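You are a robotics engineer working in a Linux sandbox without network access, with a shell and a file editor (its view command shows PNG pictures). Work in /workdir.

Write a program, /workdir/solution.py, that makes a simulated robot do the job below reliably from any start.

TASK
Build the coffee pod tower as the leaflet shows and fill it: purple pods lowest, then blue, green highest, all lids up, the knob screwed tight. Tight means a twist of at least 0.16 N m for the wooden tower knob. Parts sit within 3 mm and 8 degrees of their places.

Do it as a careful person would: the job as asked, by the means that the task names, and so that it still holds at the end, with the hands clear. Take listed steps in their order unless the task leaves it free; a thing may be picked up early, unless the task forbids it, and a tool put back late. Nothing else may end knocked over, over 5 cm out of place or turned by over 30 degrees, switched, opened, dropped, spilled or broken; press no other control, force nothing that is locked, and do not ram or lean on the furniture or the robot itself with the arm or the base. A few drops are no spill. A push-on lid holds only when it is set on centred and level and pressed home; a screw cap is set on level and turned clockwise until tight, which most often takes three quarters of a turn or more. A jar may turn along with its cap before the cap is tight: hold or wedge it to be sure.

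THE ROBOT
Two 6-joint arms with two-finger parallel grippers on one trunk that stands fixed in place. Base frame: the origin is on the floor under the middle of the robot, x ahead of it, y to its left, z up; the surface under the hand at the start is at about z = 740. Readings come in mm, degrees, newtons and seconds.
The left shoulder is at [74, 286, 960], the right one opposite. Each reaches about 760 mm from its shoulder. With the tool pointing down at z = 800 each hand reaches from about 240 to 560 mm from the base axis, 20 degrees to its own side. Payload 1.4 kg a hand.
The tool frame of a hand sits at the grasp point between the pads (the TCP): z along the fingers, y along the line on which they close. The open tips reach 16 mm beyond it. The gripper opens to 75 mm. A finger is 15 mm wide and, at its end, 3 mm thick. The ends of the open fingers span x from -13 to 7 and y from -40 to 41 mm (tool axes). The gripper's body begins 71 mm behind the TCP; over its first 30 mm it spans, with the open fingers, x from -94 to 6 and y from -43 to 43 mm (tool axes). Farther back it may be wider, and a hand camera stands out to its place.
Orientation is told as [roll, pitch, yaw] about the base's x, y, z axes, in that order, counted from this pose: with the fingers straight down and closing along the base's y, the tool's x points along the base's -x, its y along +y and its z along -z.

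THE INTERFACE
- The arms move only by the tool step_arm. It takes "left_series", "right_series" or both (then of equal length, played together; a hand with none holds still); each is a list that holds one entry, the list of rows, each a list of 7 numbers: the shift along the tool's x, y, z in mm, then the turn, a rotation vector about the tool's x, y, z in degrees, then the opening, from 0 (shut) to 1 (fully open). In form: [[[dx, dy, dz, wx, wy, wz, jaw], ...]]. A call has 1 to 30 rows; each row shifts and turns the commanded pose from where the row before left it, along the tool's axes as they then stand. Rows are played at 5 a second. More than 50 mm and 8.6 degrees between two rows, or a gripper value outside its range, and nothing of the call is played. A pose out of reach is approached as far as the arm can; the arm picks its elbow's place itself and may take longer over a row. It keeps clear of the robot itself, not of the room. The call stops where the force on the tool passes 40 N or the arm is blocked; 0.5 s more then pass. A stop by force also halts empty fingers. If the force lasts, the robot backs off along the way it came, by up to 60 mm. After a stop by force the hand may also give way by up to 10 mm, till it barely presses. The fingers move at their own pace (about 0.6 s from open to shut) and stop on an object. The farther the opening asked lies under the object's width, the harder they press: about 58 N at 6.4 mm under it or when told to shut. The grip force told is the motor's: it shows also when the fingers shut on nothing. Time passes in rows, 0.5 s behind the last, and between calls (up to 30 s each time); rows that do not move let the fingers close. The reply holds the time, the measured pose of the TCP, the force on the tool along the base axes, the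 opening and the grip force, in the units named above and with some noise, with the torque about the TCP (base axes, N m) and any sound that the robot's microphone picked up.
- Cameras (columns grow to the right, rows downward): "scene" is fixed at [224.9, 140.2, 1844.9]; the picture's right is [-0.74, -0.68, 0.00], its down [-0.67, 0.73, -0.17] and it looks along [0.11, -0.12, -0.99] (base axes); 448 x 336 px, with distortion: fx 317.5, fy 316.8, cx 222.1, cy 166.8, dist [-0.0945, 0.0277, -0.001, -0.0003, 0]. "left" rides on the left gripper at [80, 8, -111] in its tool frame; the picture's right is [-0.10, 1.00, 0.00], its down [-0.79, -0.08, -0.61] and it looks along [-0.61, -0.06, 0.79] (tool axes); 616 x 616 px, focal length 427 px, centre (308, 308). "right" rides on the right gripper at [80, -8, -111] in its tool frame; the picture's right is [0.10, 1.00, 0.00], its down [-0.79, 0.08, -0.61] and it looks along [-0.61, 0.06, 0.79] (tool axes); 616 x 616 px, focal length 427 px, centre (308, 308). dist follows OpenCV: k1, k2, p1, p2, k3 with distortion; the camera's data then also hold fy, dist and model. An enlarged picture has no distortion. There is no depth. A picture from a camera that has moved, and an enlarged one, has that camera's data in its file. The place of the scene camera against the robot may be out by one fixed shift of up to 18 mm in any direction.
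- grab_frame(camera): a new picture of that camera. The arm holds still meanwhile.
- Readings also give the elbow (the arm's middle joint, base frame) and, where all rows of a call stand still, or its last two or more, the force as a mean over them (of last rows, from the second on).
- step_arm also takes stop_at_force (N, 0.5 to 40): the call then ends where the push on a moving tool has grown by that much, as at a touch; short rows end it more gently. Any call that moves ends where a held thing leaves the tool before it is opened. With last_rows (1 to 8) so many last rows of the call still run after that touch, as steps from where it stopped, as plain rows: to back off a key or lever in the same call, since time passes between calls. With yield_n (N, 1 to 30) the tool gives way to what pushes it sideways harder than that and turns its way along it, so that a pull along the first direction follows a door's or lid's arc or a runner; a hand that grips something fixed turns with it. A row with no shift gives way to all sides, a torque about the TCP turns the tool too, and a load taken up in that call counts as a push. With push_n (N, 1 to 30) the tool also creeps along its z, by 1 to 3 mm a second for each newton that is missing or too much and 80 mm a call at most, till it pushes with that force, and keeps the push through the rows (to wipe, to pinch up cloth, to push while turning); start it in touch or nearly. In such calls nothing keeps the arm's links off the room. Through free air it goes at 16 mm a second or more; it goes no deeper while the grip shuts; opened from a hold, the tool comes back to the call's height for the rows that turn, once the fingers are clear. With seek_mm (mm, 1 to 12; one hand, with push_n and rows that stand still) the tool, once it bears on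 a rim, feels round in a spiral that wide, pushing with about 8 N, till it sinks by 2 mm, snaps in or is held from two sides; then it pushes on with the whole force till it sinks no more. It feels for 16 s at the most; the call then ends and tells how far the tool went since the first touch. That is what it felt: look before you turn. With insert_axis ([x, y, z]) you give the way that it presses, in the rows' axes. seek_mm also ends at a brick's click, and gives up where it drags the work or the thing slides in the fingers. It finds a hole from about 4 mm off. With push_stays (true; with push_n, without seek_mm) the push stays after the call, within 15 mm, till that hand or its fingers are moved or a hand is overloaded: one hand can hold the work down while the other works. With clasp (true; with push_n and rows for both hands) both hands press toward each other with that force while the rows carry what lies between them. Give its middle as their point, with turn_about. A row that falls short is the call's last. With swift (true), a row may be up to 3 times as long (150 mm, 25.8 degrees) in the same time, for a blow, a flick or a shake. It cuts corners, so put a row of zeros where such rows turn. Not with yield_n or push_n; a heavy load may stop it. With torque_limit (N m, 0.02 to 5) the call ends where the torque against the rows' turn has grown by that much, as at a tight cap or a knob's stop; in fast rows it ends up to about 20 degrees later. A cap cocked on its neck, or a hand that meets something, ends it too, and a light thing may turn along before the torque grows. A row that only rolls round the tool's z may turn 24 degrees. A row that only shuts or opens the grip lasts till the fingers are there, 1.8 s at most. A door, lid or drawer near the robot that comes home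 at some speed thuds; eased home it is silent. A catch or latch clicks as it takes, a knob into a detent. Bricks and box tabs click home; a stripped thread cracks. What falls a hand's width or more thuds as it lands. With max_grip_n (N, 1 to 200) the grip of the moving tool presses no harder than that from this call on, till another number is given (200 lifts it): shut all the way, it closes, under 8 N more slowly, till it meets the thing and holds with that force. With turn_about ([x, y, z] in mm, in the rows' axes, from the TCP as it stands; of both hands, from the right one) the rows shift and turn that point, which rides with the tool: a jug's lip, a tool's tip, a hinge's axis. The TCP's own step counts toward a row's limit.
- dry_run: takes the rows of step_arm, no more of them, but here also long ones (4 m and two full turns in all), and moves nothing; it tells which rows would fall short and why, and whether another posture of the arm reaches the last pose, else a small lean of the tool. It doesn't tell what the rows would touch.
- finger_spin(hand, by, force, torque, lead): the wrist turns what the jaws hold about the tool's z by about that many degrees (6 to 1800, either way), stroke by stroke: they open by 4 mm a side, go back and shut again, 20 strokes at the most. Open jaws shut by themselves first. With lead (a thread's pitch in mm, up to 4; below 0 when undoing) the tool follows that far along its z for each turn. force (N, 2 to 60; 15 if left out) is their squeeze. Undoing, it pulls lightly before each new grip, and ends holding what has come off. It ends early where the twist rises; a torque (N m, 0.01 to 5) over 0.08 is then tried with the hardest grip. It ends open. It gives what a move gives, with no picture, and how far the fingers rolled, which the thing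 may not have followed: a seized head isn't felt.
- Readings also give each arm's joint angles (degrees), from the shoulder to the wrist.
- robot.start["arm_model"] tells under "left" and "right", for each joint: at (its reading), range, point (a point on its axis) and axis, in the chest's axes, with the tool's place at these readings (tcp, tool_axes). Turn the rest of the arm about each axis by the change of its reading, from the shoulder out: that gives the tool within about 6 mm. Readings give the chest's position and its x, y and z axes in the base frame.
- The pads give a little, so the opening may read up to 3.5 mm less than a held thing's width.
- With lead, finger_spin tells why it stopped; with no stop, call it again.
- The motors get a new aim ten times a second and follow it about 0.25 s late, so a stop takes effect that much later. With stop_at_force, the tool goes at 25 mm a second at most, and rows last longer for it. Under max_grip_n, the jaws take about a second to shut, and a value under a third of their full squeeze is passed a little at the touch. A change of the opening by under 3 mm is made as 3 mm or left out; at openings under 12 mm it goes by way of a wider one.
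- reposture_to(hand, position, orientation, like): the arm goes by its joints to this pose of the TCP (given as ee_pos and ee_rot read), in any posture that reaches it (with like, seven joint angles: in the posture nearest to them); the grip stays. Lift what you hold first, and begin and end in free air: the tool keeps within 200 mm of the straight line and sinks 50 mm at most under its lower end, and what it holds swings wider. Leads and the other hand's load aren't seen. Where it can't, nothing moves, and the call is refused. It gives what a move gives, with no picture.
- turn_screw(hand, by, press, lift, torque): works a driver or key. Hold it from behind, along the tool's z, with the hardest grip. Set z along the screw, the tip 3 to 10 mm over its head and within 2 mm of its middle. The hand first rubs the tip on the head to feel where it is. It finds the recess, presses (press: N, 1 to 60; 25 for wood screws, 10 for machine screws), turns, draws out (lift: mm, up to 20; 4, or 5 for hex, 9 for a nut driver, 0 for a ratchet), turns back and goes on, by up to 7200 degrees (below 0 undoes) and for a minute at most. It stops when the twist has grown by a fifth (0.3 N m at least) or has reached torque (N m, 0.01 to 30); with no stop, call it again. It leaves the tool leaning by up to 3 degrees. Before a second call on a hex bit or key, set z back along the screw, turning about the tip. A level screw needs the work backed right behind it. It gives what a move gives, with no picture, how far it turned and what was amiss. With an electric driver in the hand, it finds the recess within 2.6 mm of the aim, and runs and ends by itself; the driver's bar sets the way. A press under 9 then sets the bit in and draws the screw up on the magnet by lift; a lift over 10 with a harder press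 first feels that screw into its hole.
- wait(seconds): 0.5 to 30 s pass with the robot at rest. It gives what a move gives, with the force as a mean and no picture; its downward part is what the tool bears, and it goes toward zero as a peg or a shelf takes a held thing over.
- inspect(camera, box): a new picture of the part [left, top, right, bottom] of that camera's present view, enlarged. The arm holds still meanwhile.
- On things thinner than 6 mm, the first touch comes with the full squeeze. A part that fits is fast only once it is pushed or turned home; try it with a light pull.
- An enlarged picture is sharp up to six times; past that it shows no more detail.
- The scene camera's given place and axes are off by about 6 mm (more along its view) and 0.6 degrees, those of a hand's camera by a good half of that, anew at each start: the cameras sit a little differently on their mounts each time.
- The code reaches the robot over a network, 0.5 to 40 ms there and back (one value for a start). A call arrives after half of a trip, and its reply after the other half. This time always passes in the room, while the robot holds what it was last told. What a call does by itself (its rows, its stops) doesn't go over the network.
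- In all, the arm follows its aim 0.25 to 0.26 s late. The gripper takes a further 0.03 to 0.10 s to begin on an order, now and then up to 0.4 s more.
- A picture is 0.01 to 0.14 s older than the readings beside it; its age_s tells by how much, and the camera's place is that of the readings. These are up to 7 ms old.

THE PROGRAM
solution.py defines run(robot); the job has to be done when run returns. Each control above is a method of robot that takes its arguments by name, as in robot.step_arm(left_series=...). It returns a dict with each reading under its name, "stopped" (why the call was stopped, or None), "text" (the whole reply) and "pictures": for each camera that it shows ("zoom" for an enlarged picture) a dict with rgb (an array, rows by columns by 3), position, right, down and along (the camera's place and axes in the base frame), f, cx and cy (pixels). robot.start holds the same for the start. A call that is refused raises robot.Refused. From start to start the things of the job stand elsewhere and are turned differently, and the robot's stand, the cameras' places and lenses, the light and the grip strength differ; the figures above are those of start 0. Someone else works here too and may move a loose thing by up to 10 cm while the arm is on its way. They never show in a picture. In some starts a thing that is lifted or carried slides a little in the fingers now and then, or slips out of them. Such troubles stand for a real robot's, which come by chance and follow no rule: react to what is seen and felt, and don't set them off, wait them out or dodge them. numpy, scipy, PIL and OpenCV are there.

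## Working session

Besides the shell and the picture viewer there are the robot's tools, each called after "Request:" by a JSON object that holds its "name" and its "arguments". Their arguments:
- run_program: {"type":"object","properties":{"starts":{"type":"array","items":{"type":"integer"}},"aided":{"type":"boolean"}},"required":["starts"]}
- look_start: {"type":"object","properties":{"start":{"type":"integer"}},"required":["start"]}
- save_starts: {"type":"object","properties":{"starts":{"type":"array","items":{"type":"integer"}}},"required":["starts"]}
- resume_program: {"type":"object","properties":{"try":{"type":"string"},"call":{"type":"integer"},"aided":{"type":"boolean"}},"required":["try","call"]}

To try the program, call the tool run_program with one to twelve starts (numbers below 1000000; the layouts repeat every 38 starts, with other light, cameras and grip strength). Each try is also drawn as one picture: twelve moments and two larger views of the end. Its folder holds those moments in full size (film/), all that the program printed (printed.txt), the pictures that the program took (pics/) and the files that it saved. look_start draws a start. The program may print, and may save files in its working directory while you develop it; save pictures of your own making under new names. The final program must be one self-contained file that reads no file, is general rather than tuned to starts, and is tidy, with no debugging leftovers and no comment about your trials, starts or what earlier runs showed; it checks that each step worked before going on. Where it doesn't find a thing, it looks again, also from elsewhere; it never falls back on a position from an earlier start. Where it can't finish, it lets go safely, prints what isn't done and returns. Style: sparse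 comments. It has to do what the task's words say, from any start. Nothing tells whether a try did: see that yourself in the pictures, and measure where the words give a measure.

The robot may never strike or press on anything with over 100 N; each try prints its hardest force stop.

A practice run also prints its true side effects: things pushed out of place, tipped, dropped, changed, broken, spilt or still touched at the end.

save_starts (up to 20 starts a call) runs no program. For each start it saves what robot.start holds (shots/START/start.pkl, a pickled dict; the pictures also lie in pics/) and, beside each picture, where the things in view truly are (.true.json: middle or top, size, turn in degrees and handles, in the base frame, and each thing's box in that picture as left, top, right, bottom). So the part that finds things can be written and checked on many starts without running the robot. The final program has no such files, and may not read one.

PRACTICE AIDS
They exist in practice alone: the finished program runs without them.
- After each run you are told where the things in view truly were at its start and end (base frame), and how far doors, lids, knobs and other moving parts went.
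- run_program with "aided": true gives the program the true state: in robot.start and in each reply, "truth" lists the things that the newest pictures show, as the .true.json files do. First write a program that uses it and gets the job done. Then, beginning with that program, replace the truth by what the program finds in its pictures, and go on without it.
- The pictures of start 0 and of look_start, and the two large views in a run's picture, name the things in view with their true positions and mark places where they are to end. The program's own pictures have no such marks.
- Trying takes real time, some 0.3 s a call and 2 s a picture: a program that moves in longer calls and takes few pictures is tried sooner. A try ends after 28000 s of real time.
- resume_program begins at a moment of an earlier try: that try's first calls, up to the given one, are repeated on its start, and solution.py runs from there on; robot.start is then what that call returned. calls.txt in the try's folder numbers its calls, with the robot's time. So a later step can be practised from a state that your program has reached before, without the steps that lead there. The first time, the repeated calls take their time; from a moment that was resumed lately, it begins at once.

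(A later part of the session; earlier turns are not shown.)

```bash
cd /workdir && cat src/f_job.py
```

```text
# How a part is held: the height on it, the tool's point there, opening, force, the part's width and the tool's tilts.
Grasp = namedtuple('Grasp', 'height point opening force width tilts')
GRASP = {
    'pod': Grasp(43, (-2, 0, 0), 64, 12, 49.6, (0, -10, -20, -30, -40)),
    'sleeve': Grasp(33, (0, 0, 5), 36, 15, 19.1, (-20, -30, -40)),
    'washer': Grasp(2.5, (1.5, 0, 13), 44, 15, 24.8, (0, -10, -20)),
    'knob': Grasp(21, (1, 0, 4), 54, 30, 33.8, (0, -10, -20, -30)),
    'tier': Grasp(3, (7, 0, 16), 56, 200, 44.2, (-40,)),
}
# A fallen part is taken across its axis with a tilt that leaves room to swing it up.
SWINGS = (30, 25, 15, 0, -15, -30, -40, -45)
ACROSS = {
    'pod': [Grasp(43, (1, 0, 8), 64, 12, 49.6, SWINGS)],
    'sleeve': [Grasp(height, (2, 0, 10), 36, 15, 19.1, SWINGS) for height in (9, 31)],
    'washer': [Grasp(4, (1.5, 0, 13), 44, 15, 24.8, SWINGS)],
    'knob': [Grasp(18, (1, 0, 8), 54, 30, 33.8, SWINGS)],
}
LID_DOWN = Grasp(25, (1, 0, 8), 64, 8, 39.5, SWINGS)
Plan = namedtuple('Plan', 'cost arm thing grasp stance')
YAWS = np.arange(-180, 180, 10.)
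HOVER, SITE, TIGHT, PATIENCE = 50., 410., .33, 45
# Bearing, radius, twist and tilt of the first pictures, all taken from above the post.
SURVEY = [(-25, 280, 0, 0), (-52, 290, -12, 0), (-48, 400, 25, -18), (-15, 400, -25, -18), (-25, 220, 35, 5),
          (5, 280, 0, 0), (15, 400, 20, -18), (35, 300, -40, 0), (15, 220, 10, 5), (58, 250, 0, 2)]
# Outward and sideways shifts by which a part feels for its hole.
FEEL = [(0, 0), (-2.5, 0), (2.5, 0), (0, 2.2), (0, -2.2), (-4.5, 0)]
# How a load may have sunk, tipped and turned in the fingers.
SLIPS = [(0, 0, 0), (0, 0, 2.5), (0, 0, -2.5), (4, 0, 0), (0, 6, 0), (0, -6, 0), (8, 0, 0), (0, 13, 0), (0, -13, 0), (4, 8, 0), (4, -8, 0), (13, 0, 0)]
# How far a seated part may seem to be aside, too high and tipped.
SEATED = {'pod': (4, 4, 7), 'sleeve': (8, 8, 7), 'washer': (7, 6, 7), 'knob': (7, 13, 10), 'tier': (0, 0, 0)}
# How far a fit may shift and turn a part that has been put in.
PLACED = {'pod': (3, 3, 2, 3, 3, .01), 'sleeve': (2, 2, 2, .5, .5, .01), 'washer': (2, 2, 2, .5, .5, .01),
          'knob': (2, 2, 5, 3, 3, .01), 'tier': (4, 4, 2, .3, .3, 3)}
ANGLES = [(-105, 0), (-60, 0), (-45, -30), (0, -40), (45, -30), (0, 20), (60, 0), (105, 0)]


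def grips(thing):
    """Grasps with sets of stances from which the thing can be taken; within a set it comes to sit alike in the hand."""
    grasp, axis = GRASP[thing.kind], thing.R[:, 2]
    if thing.kind == 'tier':
        rings = seats(thing, grasp.height)
        yaws = bearing(thing.p - rings) + np.arange(-45, 46, 15)[:, None]
        return [(grasp, stances(rings + 2.5 * heading(yaw), grasp.point, yaw, tilt)) for yaw in yaws for tilt in grasp.tilts]
    ways = [(grasp, YAWS)]
    if thing.fallen():
        grasps = [LID_DOWN] if thing.kind == 'pod' and thing.lean() > 135 else ACROSS[thing.kind]
        sides = bearing(axis) + np.arange(-90, 270, 10).reshape(2, -1)
        ways = [(grasp, yaws[np.abs(heading(yaws + 90) @ axis) < .1]) for grasp in grasps for yaws in sides]
        if abs(axis[2]) < .3:
            by_ends = Grasp(thing.height / 2, (1, 0, 8), thing.height + 18, 10, thing.height - 1, (0, -20))
            ways.append((by_ends, bearing(axis) + np.array([90, -90])))
    return [(grasp, stances(thing.point(grasp.height), grasp.point, yaws, tilt)) for grasp, yaws in ways for tilt in grasp.tilts]


def regrip(thing, stance):
    """The stance that matches the planned one, now that the thing's place is known better."""
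    options = np.concatenate([options for _, options in grips(thing)])
    misses = norm(options[:, :3] - stance[:3], axis=1) + np.abs(wrap(options[:, 3:] - stance[3:])) @ [.5, 10]
    if misses.min() > 10:
        raise Trouble(f'the {thing} has been moved')
    return options[misses.argmin()]


def landings(load, target):
    """Stances that bring the load to the target."""
    tilt = deg(np.arctan2(load.R[0, 2], -load.R[2, 2]))
    if load.kind == 'tier':
        return stances(target.p, load.p, bearing(target.R[:, 0]) - bearing(aim(0, tilt) @ load.R[:, 0]) + np.arange(0, 360, 90), tilt)
    return stances(target.p, load.p, YAWS, tilt)


class Job:
    def __init__(self, robot):
        self.robot = robot
        self.arms = self.left, self.right = [Planner(robot, name) for name in ('left', 'right')]
        # A part that has been let go, dropped or missed is unseen till a picture shows it again.
        self.loose, self.tower, self.unseen, self.ghosts = [], [], [], []
        self.ground = self.site = None
        self.out = list(self.arms)
        self.doubt = self.tight = False
        self.patience = PATIENCE
        self.rng = np.random.default_rng(0)

    # What is known

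    def foot(self):
        return next((thing for thing in self.tower + self.loose if thing.kind == 'foot'), None)

    def solids(self, but=None):
        solids = [solid for thing in self.tower + self.loose + self.unseen if thing is not but for solid in thing.solids()]
        return solids if self.foot() else solids + [(*AREA.mean(0), 900, TIP - 4)]

    def missing(self):
        return Counter(PARTS) - Counter(str(thing) for thing in self.tower + self.loose + [arm.load for arm in self.arms])

    def due(self):
        """The parts that the tower still lacks, in their order."""
        parts = list(PARTS)
        for thing in self.tower:
            parts.remove(str(thing))
        return parts

    def top(self):
        """The highest tier, or the foot, with what stands on it."""
        return self.tower[max(k for k, thing in enumerate(self.tower) if thing.kind in ('foot', 'tier')):]

    def threaded(self, thing):
        return bool(self.tower) and apart(thing.p, self.tower[0].p) < 12

    def places(self, name):
        """Where the next part of this name belongs."""
        top, foot, (colour, _, kind) = self.top(), self.tower[0], name.rpartition(' ')
        if colour:
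            return [Thing(kind, p, colour=colour) for p in seats(top[0], DISC) if all(apart(p, thing.p) > 20 for thing in top)]
        below = [thing for thing in top if thing.kind != 'pod'][-1]
        return [Thing(kind, at(foot.p, below.p[2] + (16 if below is foot else below.height)), foot.R)]

    def level(self, points):
        """Height of the highest thing under each point."""
        z = self.ground.level(points)
        for x, y, r, top in [solid for thing in self.tower + self.loose for solid in thing.solids()]:
            z = np.maximum(z, top * (r > 12) * (apart(points, [x, y]) < r))
        return z

    def floor(self):
        """Points on which a dropped thing may have come to lie."""
        points = self.ground.points.reshape(-1, 3)
        points = points[(points[:, 0] > self.ground.front - 45) & (points[:, 0] < self.ground.back + 60)]
        points[:, 2] = self.level(points)
        return points

    def hinders(self, p, thing):
        """Whether the thing at p would be in the way of the foot or of the work at the tower."""
        foot = self.foot()
        way = np.linspace(foot.p, foot.p if self.tower else self.site, 15)
        return apart(p[..., None, :], way).min(-1) < foot.radius + thing.radius + (26 if thing.height > 30 else 6)

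    # Moving and looking

    def park(self, arm):
        arm.travel(arm.unpolar([65 * arm.side, 200, 1010, 0, 0]), self.solids())
        self.out.remove(arm)

    def move(self, arm, stance):
        for other in [other for other in self.out if other is not arm]:
            self.park(other)
        self.out = [arm]
        arm.travel(stance, self.solids())

    def look(self, arm, p=None, *wishes):
        """A picture from where the arm is, or of the point p."""
        if p is not None:
            self.move(arm, arm.viewpoint(p, self.solids(), *wishes))
        arm.play([], rest=1)
        held = [arm.load.set_in(*arm.tool())] if arm.load else []
        return View(arm, self.robot.grab_frame(camera=arm.name)['pictures'][arm.name], self.tower + self.loose + held)

    def nearest(self, p):
        return min(self.arms, key=lambda arm: apart(p, arm.base))

    def explore(self):
        survey = Survey(self.arms)
        for arm in self.arms:
            arm.anchor()
        for arm in self.arms:
            for angle, radius, twist, tilt in SURVEY:
                with suppress(Trouble):
                    self.move(arm, arm.unpolar([angle * arm.side, radius, 1000, twist * arm.side, tilt]))
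                    survey.add(self.look(arm))
        survey.calibrate()
        survey.review()
        survey.calibrate()
        self.loose = survey.things()
        self.search(PARTS[:3])
        self.ground = Ground(survey.views, self.loose)
        Planner.rear = self.ground.back + 25
        for arm in self.arms[::-1]:
            things = sorted((thing for thing in self.loose if thing.kind in ('pod', 'tier')), key=lambda thing: abs(apart(thing.p, arm.base) - 340))
            for thing, angles in zip(cycle(things[:2]), ANGLES):
                with suppress(Trouble):
                    view = self.look(arm, thing.point(20), *angles, 210)
                    survey.add(view)
                    self.refresh(view)
        survey.calibrate()
        self.loose = survey.things(self.ground.back + 40)
        with suppress(Trouble):
            self.search(PARTS)
        self.search(PARTS[:1])

    def fresh(self, view, name, but=None, **where):
        """Things of this name in the view that aren't on the map."""
        found = [thing for thing in view.find(name.split()[-1], **where) if str(thing) == name]
        return [thing for thing in found if not any(thing.same(other) for other in self.tower + self.loose if other is not but)
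                and (not self.ground or thing.p[0] < self.ground.back + 40)]

    def refresh(self, view, wanted=None):
        """Follows up the loose things in view that have been moved, and the wanted one to the millimetre."""
        for thing in list(self.loose):
            fitted, seen, share = view.follow(thing, LEANING if thing.lean() > 4 else CLOSE[thing.kind])
            if seen > .3 and share > (.42 if thing.fallen() else .5):
                if thing is wanted:
                    thing.take_pose(fitted)
            elif seen > .5 or thing is wanted:
                view.things.remove(thing)
                found = self.fresh(view, str(thing), thing, near=thing.p, within=130)
                if found:
                    thing.take_pose(min(found, key=lambda other: apart(other.p, thing.p)))
                    thing.take_pose(view.follow(thing, CLOSE[thing.kind])[0])
                elif thing is wanted:
                    self.lose(thing)
                    raise Trouble(f'the {thing} is not where it was')
                view.things.append(thing)

    def lose(self, thing):
        self.loose.remove(thing)
        self.unseen.append(thing)

    def sweep(self, first=()):
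        """Views of these places and then of the whole table; missing parts that stand upright in them are mapped."""
        grid = [np.array([x, y, TABLE]) for k, x in enumerate((330, 530)) for y in np.arange(-400, 700, 175)[::1 - 2 * k]]
        for p in [*first, *(p + [*self.rng.uniform(-50, 50, 2), 0] for p in 2 * grid)]:
            try:
                view = self.look(self.nearest(p), p, self.rng.uniform(-45, 45), 0, 270)
            except Trouble:
                continue
            self.refresh(view)
            for name, count in self.missing().items():
                self.loose += self.fresh(view, name)[:count]
            yield view

    def search(self, names):
        views = self.sweep()
        while lacking := Counter(names) - Counter(map(str, self.loose)):
            if not next(views, None):
                raise Trouble(f'no {next(iter(lacking))} is to be found')

    def examine(self, guess):
        """The thing as it shows from two sides, if it's there."""
        p, floor = guess.middle(), self.floor()
        views = [self.look(self.nearest(p), p, twist, -20) for twist in (50, -50)]
        found = [view.tumbled(guess, floor[apart(floor, p) < 22]) for view in views]
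        if sum(guesses[0][1] for guesses in found if guesses) < .95:
            return None
        best, least = None, .55
        for thing, _ in found[0] + found[1]:
            for start in [thing] + [thing.flipped()] * (thing.kind in ('pod', 'knob')):
                fitted, = views[0].fit([start], TUMBLED, (11, 7, 4, 3, 2), views[1:])
                share = np.mean([view.follow(fitted, (1.5, 1.5, 1.5, .5, .5, .5), [(4, 3, 2)])[2] for view in views])
                if share > least and not any(map(fitted.same, self.tower + self.loose)):
                    best, least = fitted, share
        return best.flipped() if best and best.kind in ('sleeve', 'washer') and best.lean() > 90 else best

    def hunt(self, lost):
        """Looks for a part that may lie anyhow, first round the place where it was lost."""
        count, guesses, tried = self.missing()[str(lost)], [], list(self.ghosts)
        around = lost.p + np.concatenate([[0 * UP], 60 * heading(np.arange(0, 360, 120)), 170 * heading(np.arange(30, 360, 60))])
        for k, view in enumerate(self.sweep(np.c_[around[:, :2], self.level(around)])):
            if self.missing()[str(lost)] < count:
                return
            guesses = [(guess, score) for guess, score in guesses + view.tumbled(lost, self.floor())
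                       if score > .4 and all(apart(guess.middle(), p) > 15 for p in tried)]
            guess, score = max(guesses, key=lambda pair: pair[1], default=(None, 0))
            if score > .55 - .015 * k:
                tried.append(guess.middle())
                with suppress(Trouble):
                    if thing := self.examine(guess):
                        return self.loose.append(thing)
        self.ghosts = []
        self.patience -= PATIENCE / 3
        raise Trouble(f'no {lost} is to be found')

    def align(self, view, but=None):
        """How far the top of the tower seems shifted in this view; nought where it doesn't show well."""
        top = [thing for thing in self.top() if thing is not but]
        fitted = view.fit(top, (3, 3, 1.5, .05, .05, .3), (7, 4, 2))
        seen, share = np.transpose([view.match(thing) for thing in fitted])
        return (fitted[-1].p - top[-1].p) * (seen.sum() > .3 and seen @ share > .45 * seen.sum())

    # Planning

    def entry(self, target):
        """How far above the target a part first meets what takes it."""
        return TIP - target.p[2] if self.threaded(target) else 9.

    def landing(self, arm, load, targets):
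        """Cost, stance and target of the best way to set the load down."""
        ways = []
        for target in targets:
            # The post ends in the hand before a sleeve is down; from there the sleeve slides.
            short = max(TIP - 96 - target.p[2], 0) if load.kind == 'sleeve' and self.threaded(target) else 0
            options = lifted(landings(load, target), short)
< truncated lines 294-523 >
... self.doubt = False
            else:
                arm.go(p + rise * UP, R)
                arm.sink(p - .5 * UP, R)
            self.keeps(arm)
            arm.load = None
            (self.unseen if in_tower else self.loose).append(target)
            arm.grip(GRASP[target.kind].opening)
        finally:
            now, axes = arm.tool(arm.goal)
            arm.go(at(now, p[2] + rise), axes)
            arm.trim(3, True, 3)

    def shelve(self, plan, spot):
        self.take(plan)
        self.put(plan.arm, [spot])

    def lay(self, arm):
        """Lays the load down on a free spot, as upright as the arm can."""
        opening = arm.opening() + 12
        cost, stance = self.resting(arm, arm.load, opening, self.spots(arm.load.set_in(*arm.tool()), [arm], 110))
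        if np.isinf(cost):
            raise Trouble(f'the {arm.load} cannot be laid down')
        self.move(arm, lifted(stance, HOVER))
        arm.trim(1.5, True, 3)
        self.keeps(arm)
        arm.sink(*pose(lifted(stance, -1)))
        self.unseen.append(arm.load.set_in(*arm.tool()))
        arm.load = None
        arm.grip(opening)
        arm.go(*pose(lifted(stance, HOVER)))

    def stand_up(self, thing):
        """Picks a fallen part up to be laid down afresh; where it's hemmed in, moves a neighbour away first."""
        plan = self.plan(thing)
        if plan.arm:
            return self.take(plan)
        near = [other for other in self.loose if other.kind != 'foot' and not other.fallen() and apart(other.p, thing.p) < other.radius + 110]
        self.shelve(*self.relay(sorted(near, key=lambda other: apart(other.p, thing.p))))

    def perch(self, view, target):
        """The part as it shows at or over its place in the tower."""
        shift = 0 if target.kind == 'tier' else self.align(view)
        for dz in np.arange(6 * (target.kind == 'knob'), self.entry(target), 6):
            fitted, seen, share = view.follow(target.moved(target.p + shift + dz * UP), PLACED[target.kind])
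            if seen > .3 and share > .55:
                return fitted.moved(fitted.p - shift)

    def confirm(self, target):
        """Whether the part shows at its place; it's then mapped as a part of the tower, or as loose if it sits wrongly."""
        arm, kind, wrong = (self.out or self.arms)[0], target.kind, []
        for wish in [None] * (kind in ('pod', 'washer', 'knob')) + [(0, -10, 220), (45, -10, 220), (-45, -10, 220)]:
            view = self.look(arm, target.point(target.height), *wish) if wish else self.look(arm)
            if not (fitted := self.perch(view, target)):
                continue
            # A picture tells least about the distance along its line of sight.
            off, sight = fitted.p - target.p, (target.p - view.p) / norm(target.p - view.p)
            sure = off - .6 * (off @ sight) * sight
            if kind == 'tier' and abs(off[2]) < 4:
                self.shift_tower(target, fitted)
                target.p, target.R = at(fitted.p, target.p[2]), turn(2, rad(bearing(fitted.R[:, 0])))
            elif (np.abs([norm(sure[:2]), sure[2], fitted.lean()]) < SEATED[kind]).all():
                target.p = target.p + at(sure, 0) * (kind == 'pod')
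            else:
                wrong.append(fitted)
                if len(wrong) < 2:
                    continue
                break
            self.tower.append(target)
            self.doubt |= kind == 'sleeve'
            return True
        if wrong:
            self.loose.append(wrong[-1] if kind == 'pod' else wrong[-1].moved(at(target.p, wrong[-1].p[2])))
            raise Trouble(f'the {target} sits wrongly')
        return False

    def trace(self, thing):
        """Finds an unseen part: at its place in the tower, or else anywhere."""
        name = str(thing)
        if self.missing()[name]:
            places = self.places(name) if self.tower and name == self.due()[0] else []
            if not any(self.confirm(place) for place in places if apart(place.p, thing.p) < 40):
                if self.doubt:
                    return self.locate()
                self.hunt(thing)
        self.unseen.remove(thing)

    # The foot

    def at_post(self, p, twist=0., back=0., tilt=-40.):
        yaw = bearing(p - self.left.base) + twist
        return np.array([*at(p - back * heading(yaw), TIP - 57), yaw, tilt])

    def reach_post(self, foot):
        arm, planned = self.left, foot.p
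        arm.grip(44, 200)
        self.move(arm, self.at_post(foot.p, 0, 70, -25))
        self.refresh(self.look(arm), foot)
        if apart(planned, foot.p) > 8:
            raise Trouble('the foot has been moved')
        arm.go(*pose(self.at_post(foot.p, 0, 30)), 12)
        arm.trim(2, True, 3)
        arm.go(*pose(self.at_post(foot.p)), 12)
        arm.trim(.8)

    def leave_post(self, p):
        self.left.grip(44)
        self.left.go(*pose(self.at_post(p)), 12)
        self.left.go(*pose(self.at_post(p, 0, 70, -25)), 14)

    def carry_foot(self, foot):
        """Takes the foot by its post and sets it down where both arms can work at it."""
        arm = self.left
        self.reach_post(foot)
        try:
            if not POST - 1.5 < arm.grip(0, 200) < 1.5 * POST:
                raise Trouble('the post is not between the fingers')
            start = pose(self.at_post(foot.p))
            arm.go(start[0] + 35 * UP, start[1], 8)
            arm.trim(4, True, 4)
            for p in np.linspace(foot.p, self.site, int(apart(foot.p, self.site) / 45) + 2)[1:]:
                arm.steer(*arm.tool(arm.goal), .5)
                arm.go(*pose(lifted(self.at_post(p), 35)), 10)
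            arm.trim(2, True, 3)
            lag = arm.lag
            for part in np.linspace(.8, 0, 5):
                arm.lag = lag * min(2 * part, 1)
                arm.go(*pose(lifted(self.at_post(self.site), max(70 * part - 35, 0))), 3)
        finally:
            foot.p = at(arm.tool()[0], TABLE)
            self.leave_post(foot.p)

    def feel_post(self, foot):
        """Tells by the post's width in four directions how its faces are turned."""
        arm, yaws, widths = self.left, [], []
        self.reach_post(foot)
        for twist in (-33, -11, 11, 33):
            arm.go(*pose(self.at_post(foot.p, twist)), 14)
            arm.trim(.8)
            widths.append(arm.grip(0, 15))
            yaws.append(bearing(arm.tool()[1][:, 1]))
            arm.grip(30)
        self.leave_post(foot.p)
        angles = np.arange(0, 90, .25)
        misses = POST * np.abs(heading(np.array(yaws) - angles[:, None])).sum(-1) - widths
        best = misses.std(1).argmin()
        if np.abs(misses[best]).max() > 1.2:
            raise Trouble('the post does not feel square')
        foot.R = turn(2, rad(angles[best]))

    def choose_site(self):
        points = self.ground.points.reshape(-1, 3)
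        room = self.ground.room(points)
        good = (self.ground.outside(points) > 0) & (room > 82) & (apart(points, self.left.base) > 300)
        if not good.any():
            raise Trouble('there is no room for the tower')
        self.site = at(points[good][np.argmin(np.abs(points[good, 0] - SITE) - self.ground.rim(points[good]))], TABLE)

    # The steps

    def set_foot(self):
        foot = self.foot()
        self.refresh(self.look(self.left, foot.point(10), 0, -10, 260), foot)
        strays = [thing for thing in self.loose if thing is not foot and self.hinders(thing.p, thing)]
        if strays:
            self.shelve(*self.relay(strays))
        elif apart(foot.p, self.site) > 14:
            self.carry_foot(foot)
        else:
            self.feel_post(foot)
            self.refresh(self.look(self.left), foot)
            foot.p = self.site = at(foot.p, TABLE)
            self.loose.remove(foot)
            self.tower.append(foot)

    def add(self, name):
        targets = self.places(name)
        things = [thing for thing in self.loose if str(thing) == name]
        if not things:
            return self.hunt(targets[0])
        things = [thing for thing in things if thing.p[2] > TABLE + 12] or things
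        plan = min((self.plan(thing, targets) for thing in things), key=lambda plan: plan.cost + apart(plan.thing.p, self.site) / 150)
        if not plan.arm:
            return self.shelve(*self.relay(sorted(things, key=lambda thing: apart(thing.p, self.site)), targets))
        self.take(plan)
        self.put(plan.arm, targets, True)

    def stroke(self, arm, way):
        """Turns the knob along the way, and where it gets stiff, on degree by degree; tells whether it withstood the twist."""
        with suppress(Trouble):
            arm.play(arm.solve(*pose(way)), torque_limit=.2)
            return False
        p, R = arm.tool(arm.goal)
        for angle in range(1, 21):
            arm.play([arm.solve(p, turn(2, -rad(angle)) @ R)], rest=1)
            if arm.twist() > TIGHT:
                return True
        return False

    def tighten(self):
        """Turns the knob clockwise, stroke by stroke, till it is down and twice withstands the twist."""
        arm, knob = self.left, next(thing for thing in self.tower if thing.kind == 'knob')
        twists = np.linspace(60, -60, 31)
        arcs = np.array([stances(knob.point(23), (1, 0, 0), bearing(knob.p - arm.base) + twists, tilt) for tilt in (-10, -15, -20, -25, -30)])
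        reach = np.minimum(arm.reach(lifted(arcs, 12)), arm.reach(lifted(arcs, 32)) + 2) > 4
        k = np.argmax(reach.sum(1))
        arc = arcs[k][reach[k]]
        if len(arc) < 8:
            raise Trouble('the knob is out of reach')
        arm.grip(50, 200)
        self.move(arm, lifted(arc[0], 32))
        height, firm = 7., 0
        for _ in range(40):
            arm.trim(1)
            view = self.look(arm)
            shift = self.align(view, knob)
            fitted, _, share = view.follow(knob.moved(knob.p + shift + height * UP), (1, 1, 2, 1, 1, .01), painted=False)
            if share > .5:
                height = np.clip(fitted.p[2] - knob.p[2] - shift[2], 0, 9)
            self.tight = firm >= 2 and height < 3
            if self.tight or firm > 4:
                break
            way = arc + [*shift + (height - 4) * UP, 0, 0]
            arm.sink(*pose(way[0]))
            arm.trim()
            try:
                if abs(arm.grip(0, 200) - GRASP['knob'].width) > 3:
                    self.doubt = True
                    raise Trouble('the knob is not between the fingers')
                firm = firm + 1 if self.stroke(arm, lifted(way[1:], -1)) else 0
            finally:
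                arm.grip(50)
            done = np.abs(wrap(way[:, 3] - arm.stance()[3])).argmin()
            arm.play(arm.solve(*pose(lifted(way[:done + 1:2][::-1], 4))))
        arm.go(*pose(lifted(arc[0], 32)))
        self.doubt = True
        if not self.tight:
            self.patience -= PATIENCE / 3
            raise Trouble('the knob does not go down and get tight')

    def locate(self):
        """Finds the tower again where it may have been pushed, and looks whether its top pods are still there."""
        top = self.top()
        if top[0].kind == 'foot':
            self.loose, self.tower, self.doubt = self.loose + self.tower, [], False
            return
        for wishes in ((0, -10, 240), (40, -10, 290), (-40, -10, 350)):
            view = self.look(self.left, top[0].point(20), *wishes)
            view.things, best, least = [], None, .5
            for p in [top[0].p] + view.spot('disc', top[0].p[2], top[0].p, 130)[:2]:
                for yaw in (0, 10, -10, 20, -20, 30, -30, 40, -40):
                    if least < .7:
                        group = [thing.seen_from(top[0].p, np.eye(3)).set_in(p, turn(2, rad(yaw))) for thing in top]
                        view.things = view.fit(group, (5, 5, .5, .05, .05, 5), (9, 5, 3, 2))
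                        seen, share = np.transpose([view.match(thing) for thing in view.things])
                        if seen @ share > least * seen.sum():
                            best, least = view.things, seen @ share / seen.sum()
            if best:
                view.things = best
                self.shift_tower(top[0], best[0])
                for thing, fitted in zip(top, best):
                    _, seen, share = view.follow(fitted, CLOSE[thing.kind])
                    if thing.kind == 'pod' and seen > .4 and share < .5:
                        self.tower.remove(thing)
                        self.unseen.append(thing)
                return
        raise Trouble('the tower is not to be found')

    def shift_tower(self, part, fitted):
        """Moves the whole tower on the map so that this part of it stands as fitted."""
        p, R = at(part.p, 0), turn(2, rad(wrap(bearing(fitted.R[:, 0]) - bearing(part.R[:, 0]), 90)))
        for thing in self.tower:
            thing.take_pose(thing.seen_from(p, np.eye(3)).set_in(at(fitted.p, 0), R))
        self.site, self.doubt = self.tower[0].p, False

    def step(self):
        loaded = [arm for arm in self.arms if self.holds(arm)]
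        fallen = [thing for thing in self.loose if thing.fallen()]
        if loaded:
            self.lay(loaded[0])
        elif self.unseen:
            self.trace(self.unseen[-1])
        elif self.doubt:
            self.locate()
        elif fallen:
            self.stand_up(fallen[0])
        elif not self.tower:
            self.set_foot()
        elif self.due():
            self.add(self.due()[0])
        else:
            self.tighten()

    def build(self):
        height = 0
        while self.due() or self.doubt or not self.tight:
            if len(self.tower) > height:
                height, self.patience, self.left.shunned, self.right.shunned = len(self.tower), PATIENCE, [], []
            self.patience -= 1
            if self.patience < 0:
                raise Trouble('it gets no further')
            try:
                self.step()
            except (Trouble, self.robot.Refused) as trouble:
                print(f'Trying again: {trouble}')

    def work(self):
        self.explore()
        self.choose_site()
        self.build()

    def let_go(self, arm):
        """Lays the load down, or else lowers it till something bears it."""
        with suppress(Trouble):
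            self.lay(arm)
        if self.holds(arm):
            p, R = arm.tool(arm.goal)
            with suppress(Trouble):
                arm.sink(at(p, TABLE), R)
            arm.load = None
            arm.grip(arm.opening() + 12)
            arm.go(p, R)

    def withdraw(self):
        for arm in list(self.out):
            with suppress(Trouble, self.robot.Refused):
                if self.holds(arm):
                    self.let_go(arm)
                self.park(arm)


def run(robot):
    job = Job(robot)
    try:
        job.work()
    except Exception as reason:
        print(f'Not finished ({reason}). Still to do: {", ".join(job.due() + ["the last look" if job.tight else "tightening the knob"])}')
    job.withdraw()
```

```bash
cd /workdir && sed -n 284,530p src/f_job.py
```

```text
        """How far above the target a part first meets what takes it."""
        return TIP - target.p[2] if self.threaded(target) else 9.

    def landing(self, arm, load, targets):
        """Cost, stance and target of the best way to set the load down."""
        ways = []
        for target in targets:
            # The post ends in the hand before a sleeve is down; from there the sleeve slides.
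            short = max(TIP - 96 - target.p[2], 0) if load.kind == 'sleeve' and self.threaded(target) else 0
            options = lifted(landings(load, target), short)
            cost, k = arm.rate(options, self.solids(), GRASP[load.kind].opening, self.entry(target) - short + 22)
            ways.append((cost, lifted(options[k], -short), target))
        return min(ways, key=lambda way: way[0])

    def resting(self, arm, load, opening, spots):
        """Cost and stance with which the load is laid down: upright, nearly so, or else on its side."""
        best, ways = (np.inf, None), []
        for tilt in range(-55, 41, 5):
            R = aim(0, tilt) @ load.R
            lean = deg(np.arccos(abs(R[2, 2]) if load.kind in ('sleeve', 'washer') else R[2, 2]))
            if lean < 17 or 70 < lean < 115 and load.height > 25:
                ways.append((lean / 4 if lean < 17 else 25 + abs(lean - 85) / 8 + abs(tilt + 10) / 15, tilt, load.laid(0 * UP, R).middle()))
        for extra, tilt, middle in sorted(ways, key=lambda way: way[0]):
            if spots and extra + 5 < best[0]:
                options = np.concatenate([stances(spot.p + middle, load.middle(), YAWS[::2], tilt) for spot in spots])
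                cost, k = arm.rate(options, self.solids(), opening, HOVER, extra + np.arange(len(options)) / 100)
                best = min(best, (cost, options[k]), key=lambda way: way[0])
        return best

    def plan(self, thing, targets=None):
        """The best way to bring the thing with one grip to one of the targets, or else to any free spot."""
        best = Plan(np.inf, None, thing, None, None)
        for arm in self.arms:
            spots = targets or self.spots(thing, [arm], 110)
            for grasp, options in grips(thing):
                p, R = pose(options)
                tips = np.array([p + R @ [x, y * (grasp.opening / 2 + 2), 16] for x in (-5, 7) for y in (-1, 0, 1)])
                rim = np.maximum(self.ground.rim(tips), 4 * (tips[..., 2] - TABLE - 13)).min(0)
                cost, k = arm.rate(options, self.solids(thing), grasp.opening, self.rise(thing), np.clip(8 - rim, 0, None) * (.5 if targets else 1.5))
                if cost < best.cost:
                    load = thing.seen_from(*pose(options[k]))
                    cost += (self.landing(arm, load, targets) if targets else self.resting(arm, load, grasp.opening, spots))[0]
                    if cost < best.cost:
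                        best = Plan(cost, arm, thing, grasp, options[k])
        return best

    def rise(self, thing):
        return max(HOVER, self.entry(thing) + 22)

    def spots(self, thing, arms, room=45):
        """Free places for the thing that are handy for these arms, the best first."""
        points = self.ground.points[::3, ::3].reshape(-1, 3).copy()
        points[:, 2] = self.ground.level(points)
        radius = max(thing.radius, .7 * thing.height)
        free = np.min([apart(points, other.middle()) - other.radius for other in self.loose + self.tower if other is not thing], 0) - radius
        cost = np.clip(room - free, 0, None) / 15 + np.clip(125 + room - apart(points, self.site), 0, None) / 25
        for arm in arms:
            cost += np.square((apart(points, arm.base) - 350) / 120)
        good = (self.ground.room(points) > radius + 8) & (free > 14) & ~self.hinders(points, thing) & (apart(points, thing.middle()) > 40)
        chosen = []
        for p in points[good][np.argsort(cost[good])]:
            if len(chosen) < 12 and all(apart(p, other.p) > 35 for other in chosen):
                chosen.append(Thing(thing.kind, p, turn(2, rad(bearing(thing.R[:, 0]))), thing.colour))
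        return chosen

    def relay(self, things, targets=None):
        """A plan and a spot by way of which one of the things can get to the targets."""
        for thing in things:
            for spot in self.spots(thing, self.arms):
                if not targets or self.plan(spot, targets).arm:
                    plan = self.plan(thing, [spot])
                    if plan.arm:
                        return plan, spot
        raise Trouble('there is no way to move a part that has to go')

    # Handling

    def holds(self, arm):
        if arm.load and arm.opening() < .6 * GRASP[arm.load.kind].width:
            load, arm.load = arm.load.set_in(*arm.tool()), None
            self.unseen.append(load.moved(at(load.middle(), self.level(load.middle())), np.eye(3)))
            self.doubt |= bool(self.tower) and apart(load.p, self.site) < 130 + load.radius
            arm.grip(40)
        return bool(arm.load)

    def keeps(self, arm):
        load = arm.load
        if not self.holds(arm):
            raise Trouble(f'the {load} has slipped out')

    def take(self, plan):
        _, arm, thing, grasp, stance = plan
        awry = thing.fallen() or self.threaded(thing)
        self.refresh(self.look(arm, thing.middle(), .6 * arm.polar(stance)[3], -10, 200), None if awry else thing)
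        arm.grip(grasp.opening, 200)
        self.move(arm, lifted(regrip(thing, stance), HOVER))
        arm.trim(1.5, tries=2)
        if not self.threaded(thing):
            self.refresh(self.look(arm), thing)
        p, R = pose(regrip(thing, stance))
        arm.shunned.append((stance, 2))
        try:
            arm.go(p + HOVER * UP, R)
            if arm.sink(p, R) > (9 if thing.fallen() else 5):
                raise Trouble(f'the fingers met something over the {thing}')
            if abs(arm.grip(0, grasp.force) - grasp.width) > 3:
                raise Trouble(f'the {thing} is not held properly')
        except Trouble:
            if awry:
                self.ghosts += [thing.middle()] * bool(arm.opening() < 3)
                self.lose(thing)
            arm.grip(grasp.opening)
            arm.go(p + HOVER * UP, R)
            raise
        now, axes = arm.tool()
        arm.load = thing.seen_from(now + axes[:, 1] * ((p - now) @ axes[:, 1]), axes)
        self.loose.remove(thing)
        arm.go(p + self.rise(thing) * UP, R, 14)

    def gauge(self, view):
        """How the load sits in the hand, if the picture shows that."""
        arm, best, least = view.arm, None, .42
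        p, R = arm.tool(view.q)
        pads = R @ GRASP[arm.load.kind].point
        for drop, tilt, yaw in SLIPS:
            if least < .68 and (arm.load.kind == 'tier' or not yaw):
                swing = turn(2, rad(yaw)) @ spin(tilt * R[:, 1])
                guess = arm.load.set_in(p + pads - swing @ pads - drop * UP, swing @ R)
                held, _, share = view.follow(guess, (3, 3, 3, 2, 2, 2), [(5, 3, 2), (10, 7, 4, 3, 2)], False)
                if share > least:
                    best, least = held.seen_from(p, R), share + .02
        return best

    def sight(self, arm, hover, target):
        """How far the post stands from its place, as it shows while the hand moves across it."""
        lines, loads = [], []
        for side in (1, -1, 0):
            options = hover + side * np.arange(80, -1, -10)[:, None] * [*heading(hover[3] + 90), 0, 0]
            stance = options[np.argmax(arm.reach(options) > 3)]
            if lines:
                arm.go(*pose(stance))
            else:
                self.move(arm, stance)
            arm.trim(2, True, 2 - len(lines) % 2)
            self.keeps(arm)
            view = self.look(arm)
            load = self.gauge(view)
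            loads += [load] * bool(load)
            view.hide((load or arm.load).set_in(*arm.tool()).skin())
            self.doubt = True
            lines.append(view.post(self.tower[0], target.p[2]))
            self.doubt = False
        if not loads:
            self.doubt = True
            raise Trouble(f'the {arm.load} sits badly in the hand')
        loads = [load for load in loads if norm(load.p - loads[-1].p) < 1.5]
        arm.load = arm.load.moved(np.mean([load.p for load in loads], 0), Rot.from_matrix([load.R for load in loads]).mean().as_matrix())
        across, offsets = map(np.array, zip(*lines))
        shift = np.linalg.solve(across.T @ across + .005 * np.eye(3), across.T @ offsets)
        if norm(shift) > 12 or np.abs(across @ shift - offsets).max() > 2:
            self.doubt = True
            raise Trouble('the post is not where it was')
        return shift + .6 * across[-1] * (offsets[-1] - across[-1] @ shift)

    def exact(self, arm, hover, target, in_tower):
        """The tool's pose that brings the load to the target, as both show from above it."""
        if in_tower and target.kind in ('tier', 'sleeve'):
            shift = self.sight(arm, hover, target)
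        else:
            self.move(arm, hover)
            arm.trim(1.5, True, 3)
            self.keeps(arm)
            view = self.look(arm)
            arm.load = self.gauge(view) or arm.load
            shift = self.align(view) if in_tower else 0
        R = arm.tool()[1]
        R = spin(deg(np.cross(R @ arm.load.R[:, 2], target.R[:, 2]))) @ R
        if target.kind == 'tier':
            R = turn(2, rad(wrap(bearing(target.R[:, 0]) - bearing(R @ arm.load.R[:, 0]), 90))) @ R
        return target.p + shift - R @ arm.load.p, R

    def enter(self, arm, p, R, depth):
        """Feels round p, where the load meets what takes it, till it goes in; returns where it did."""
        side = at(R[:, 1], 0)
        for k, (out, across) in enumerate(FEEL):
            q = p + out * np.cross(side, UP) + across * side
            arm.go(q + (12 if k else 22) * UP, R)
            arm.sink(q + 4 * UP, R)
            arm.trim()
            if arm.sink(q - (depth + .5) * UP, R, 4, 4) < depth / 2 + .5:
                return q
            arm.go(at(arm.tool(arm.goal)[0], p[2] + 10), R)
        raise Trouble(f'the {arm.load} did not go in')

    def square(self, arm, p, R, taper):
        """Works the tier over the post's taper, keeping each small shift or twist that lets it sink deeper."""
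        side = at(R[:, 1], 0)
        moves = cycle([(-1.7, 0, 0), (1.7, 0, 0), (0, 0, 4), (0, 0, -4), (0, 1.4, 0), (0, -1.4, 0)])
        move, best, least = np.zeros(3), np.zeros(3), np.inf
        for k in range(15):
            out, across, twist = best + move
            axes = turn(2, rad(twist)) @ R
            q = p + out * np.cross(side, UP) + across * side + (R - axes) @ arm.load.p
            if k:
                arm.go(at(q, taper + 13), axes, 8)
            arm.sink(at(q, taper + 4), axes)
            arm.trim(.4)
            left = arm.sink(at(q, taper - 14), axes, 3, 4)
            if left < 3:
                return
            if left < least - .8:
                best, least = best + move, left
                if k:
                    continue
            move = np.array(next(moves))
        raise Trouble('the tier does not go onto the square of the post')

    def lower(self, arm, target, p, R):
        """Brings the load down as far as the hand can."""
        entry, kind = self.entry(target), target.kind
        p = self.enter(arm, p + entry * UP, R, 4.5 if kind == 'knob' else 9) - entry * UP
        if kind == 'tier':
            self.square(arm, p, R, p[2] + entry - 20)
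        if kind in ('tier', 'sleeve', 'washer'):
            if arm.slide(p[2] - .5 + (kind == 'sleeve') * max(entry - 96, 0), 15 if kind == 'tier' else 6) > 10:
                raise Trouble(f'the {target} sticks on the post')

    def put(self, arm, targets, in_tower=False):
        """Sets the load down at one of the targets."""
        cost, stance, target = self.landing(arm, arm.load, targets)
        if np.isinf(cost):
            raise Trouble(f'the {target} cannot be set down')
        rise = self.entry(target) + 22
        p, R = self.exact(arm, lifted(stance, rise), target, in_tower)
        try:
            if in_tower:
                arm.shunned.append((stance, 1))
                self.doubt = True
                self.lower(arm, target, p, R)
                self.doubt = False
            else:
                arm.go(p + rise * UP, R)
                arm.sink(p - .5 * UP, R)
            self.keeps(arm)
            arm.load = None
            (self.unseen if in_tower else self.loose).append(target)
            arm.grip(GRASP[target.kind].opening)
```

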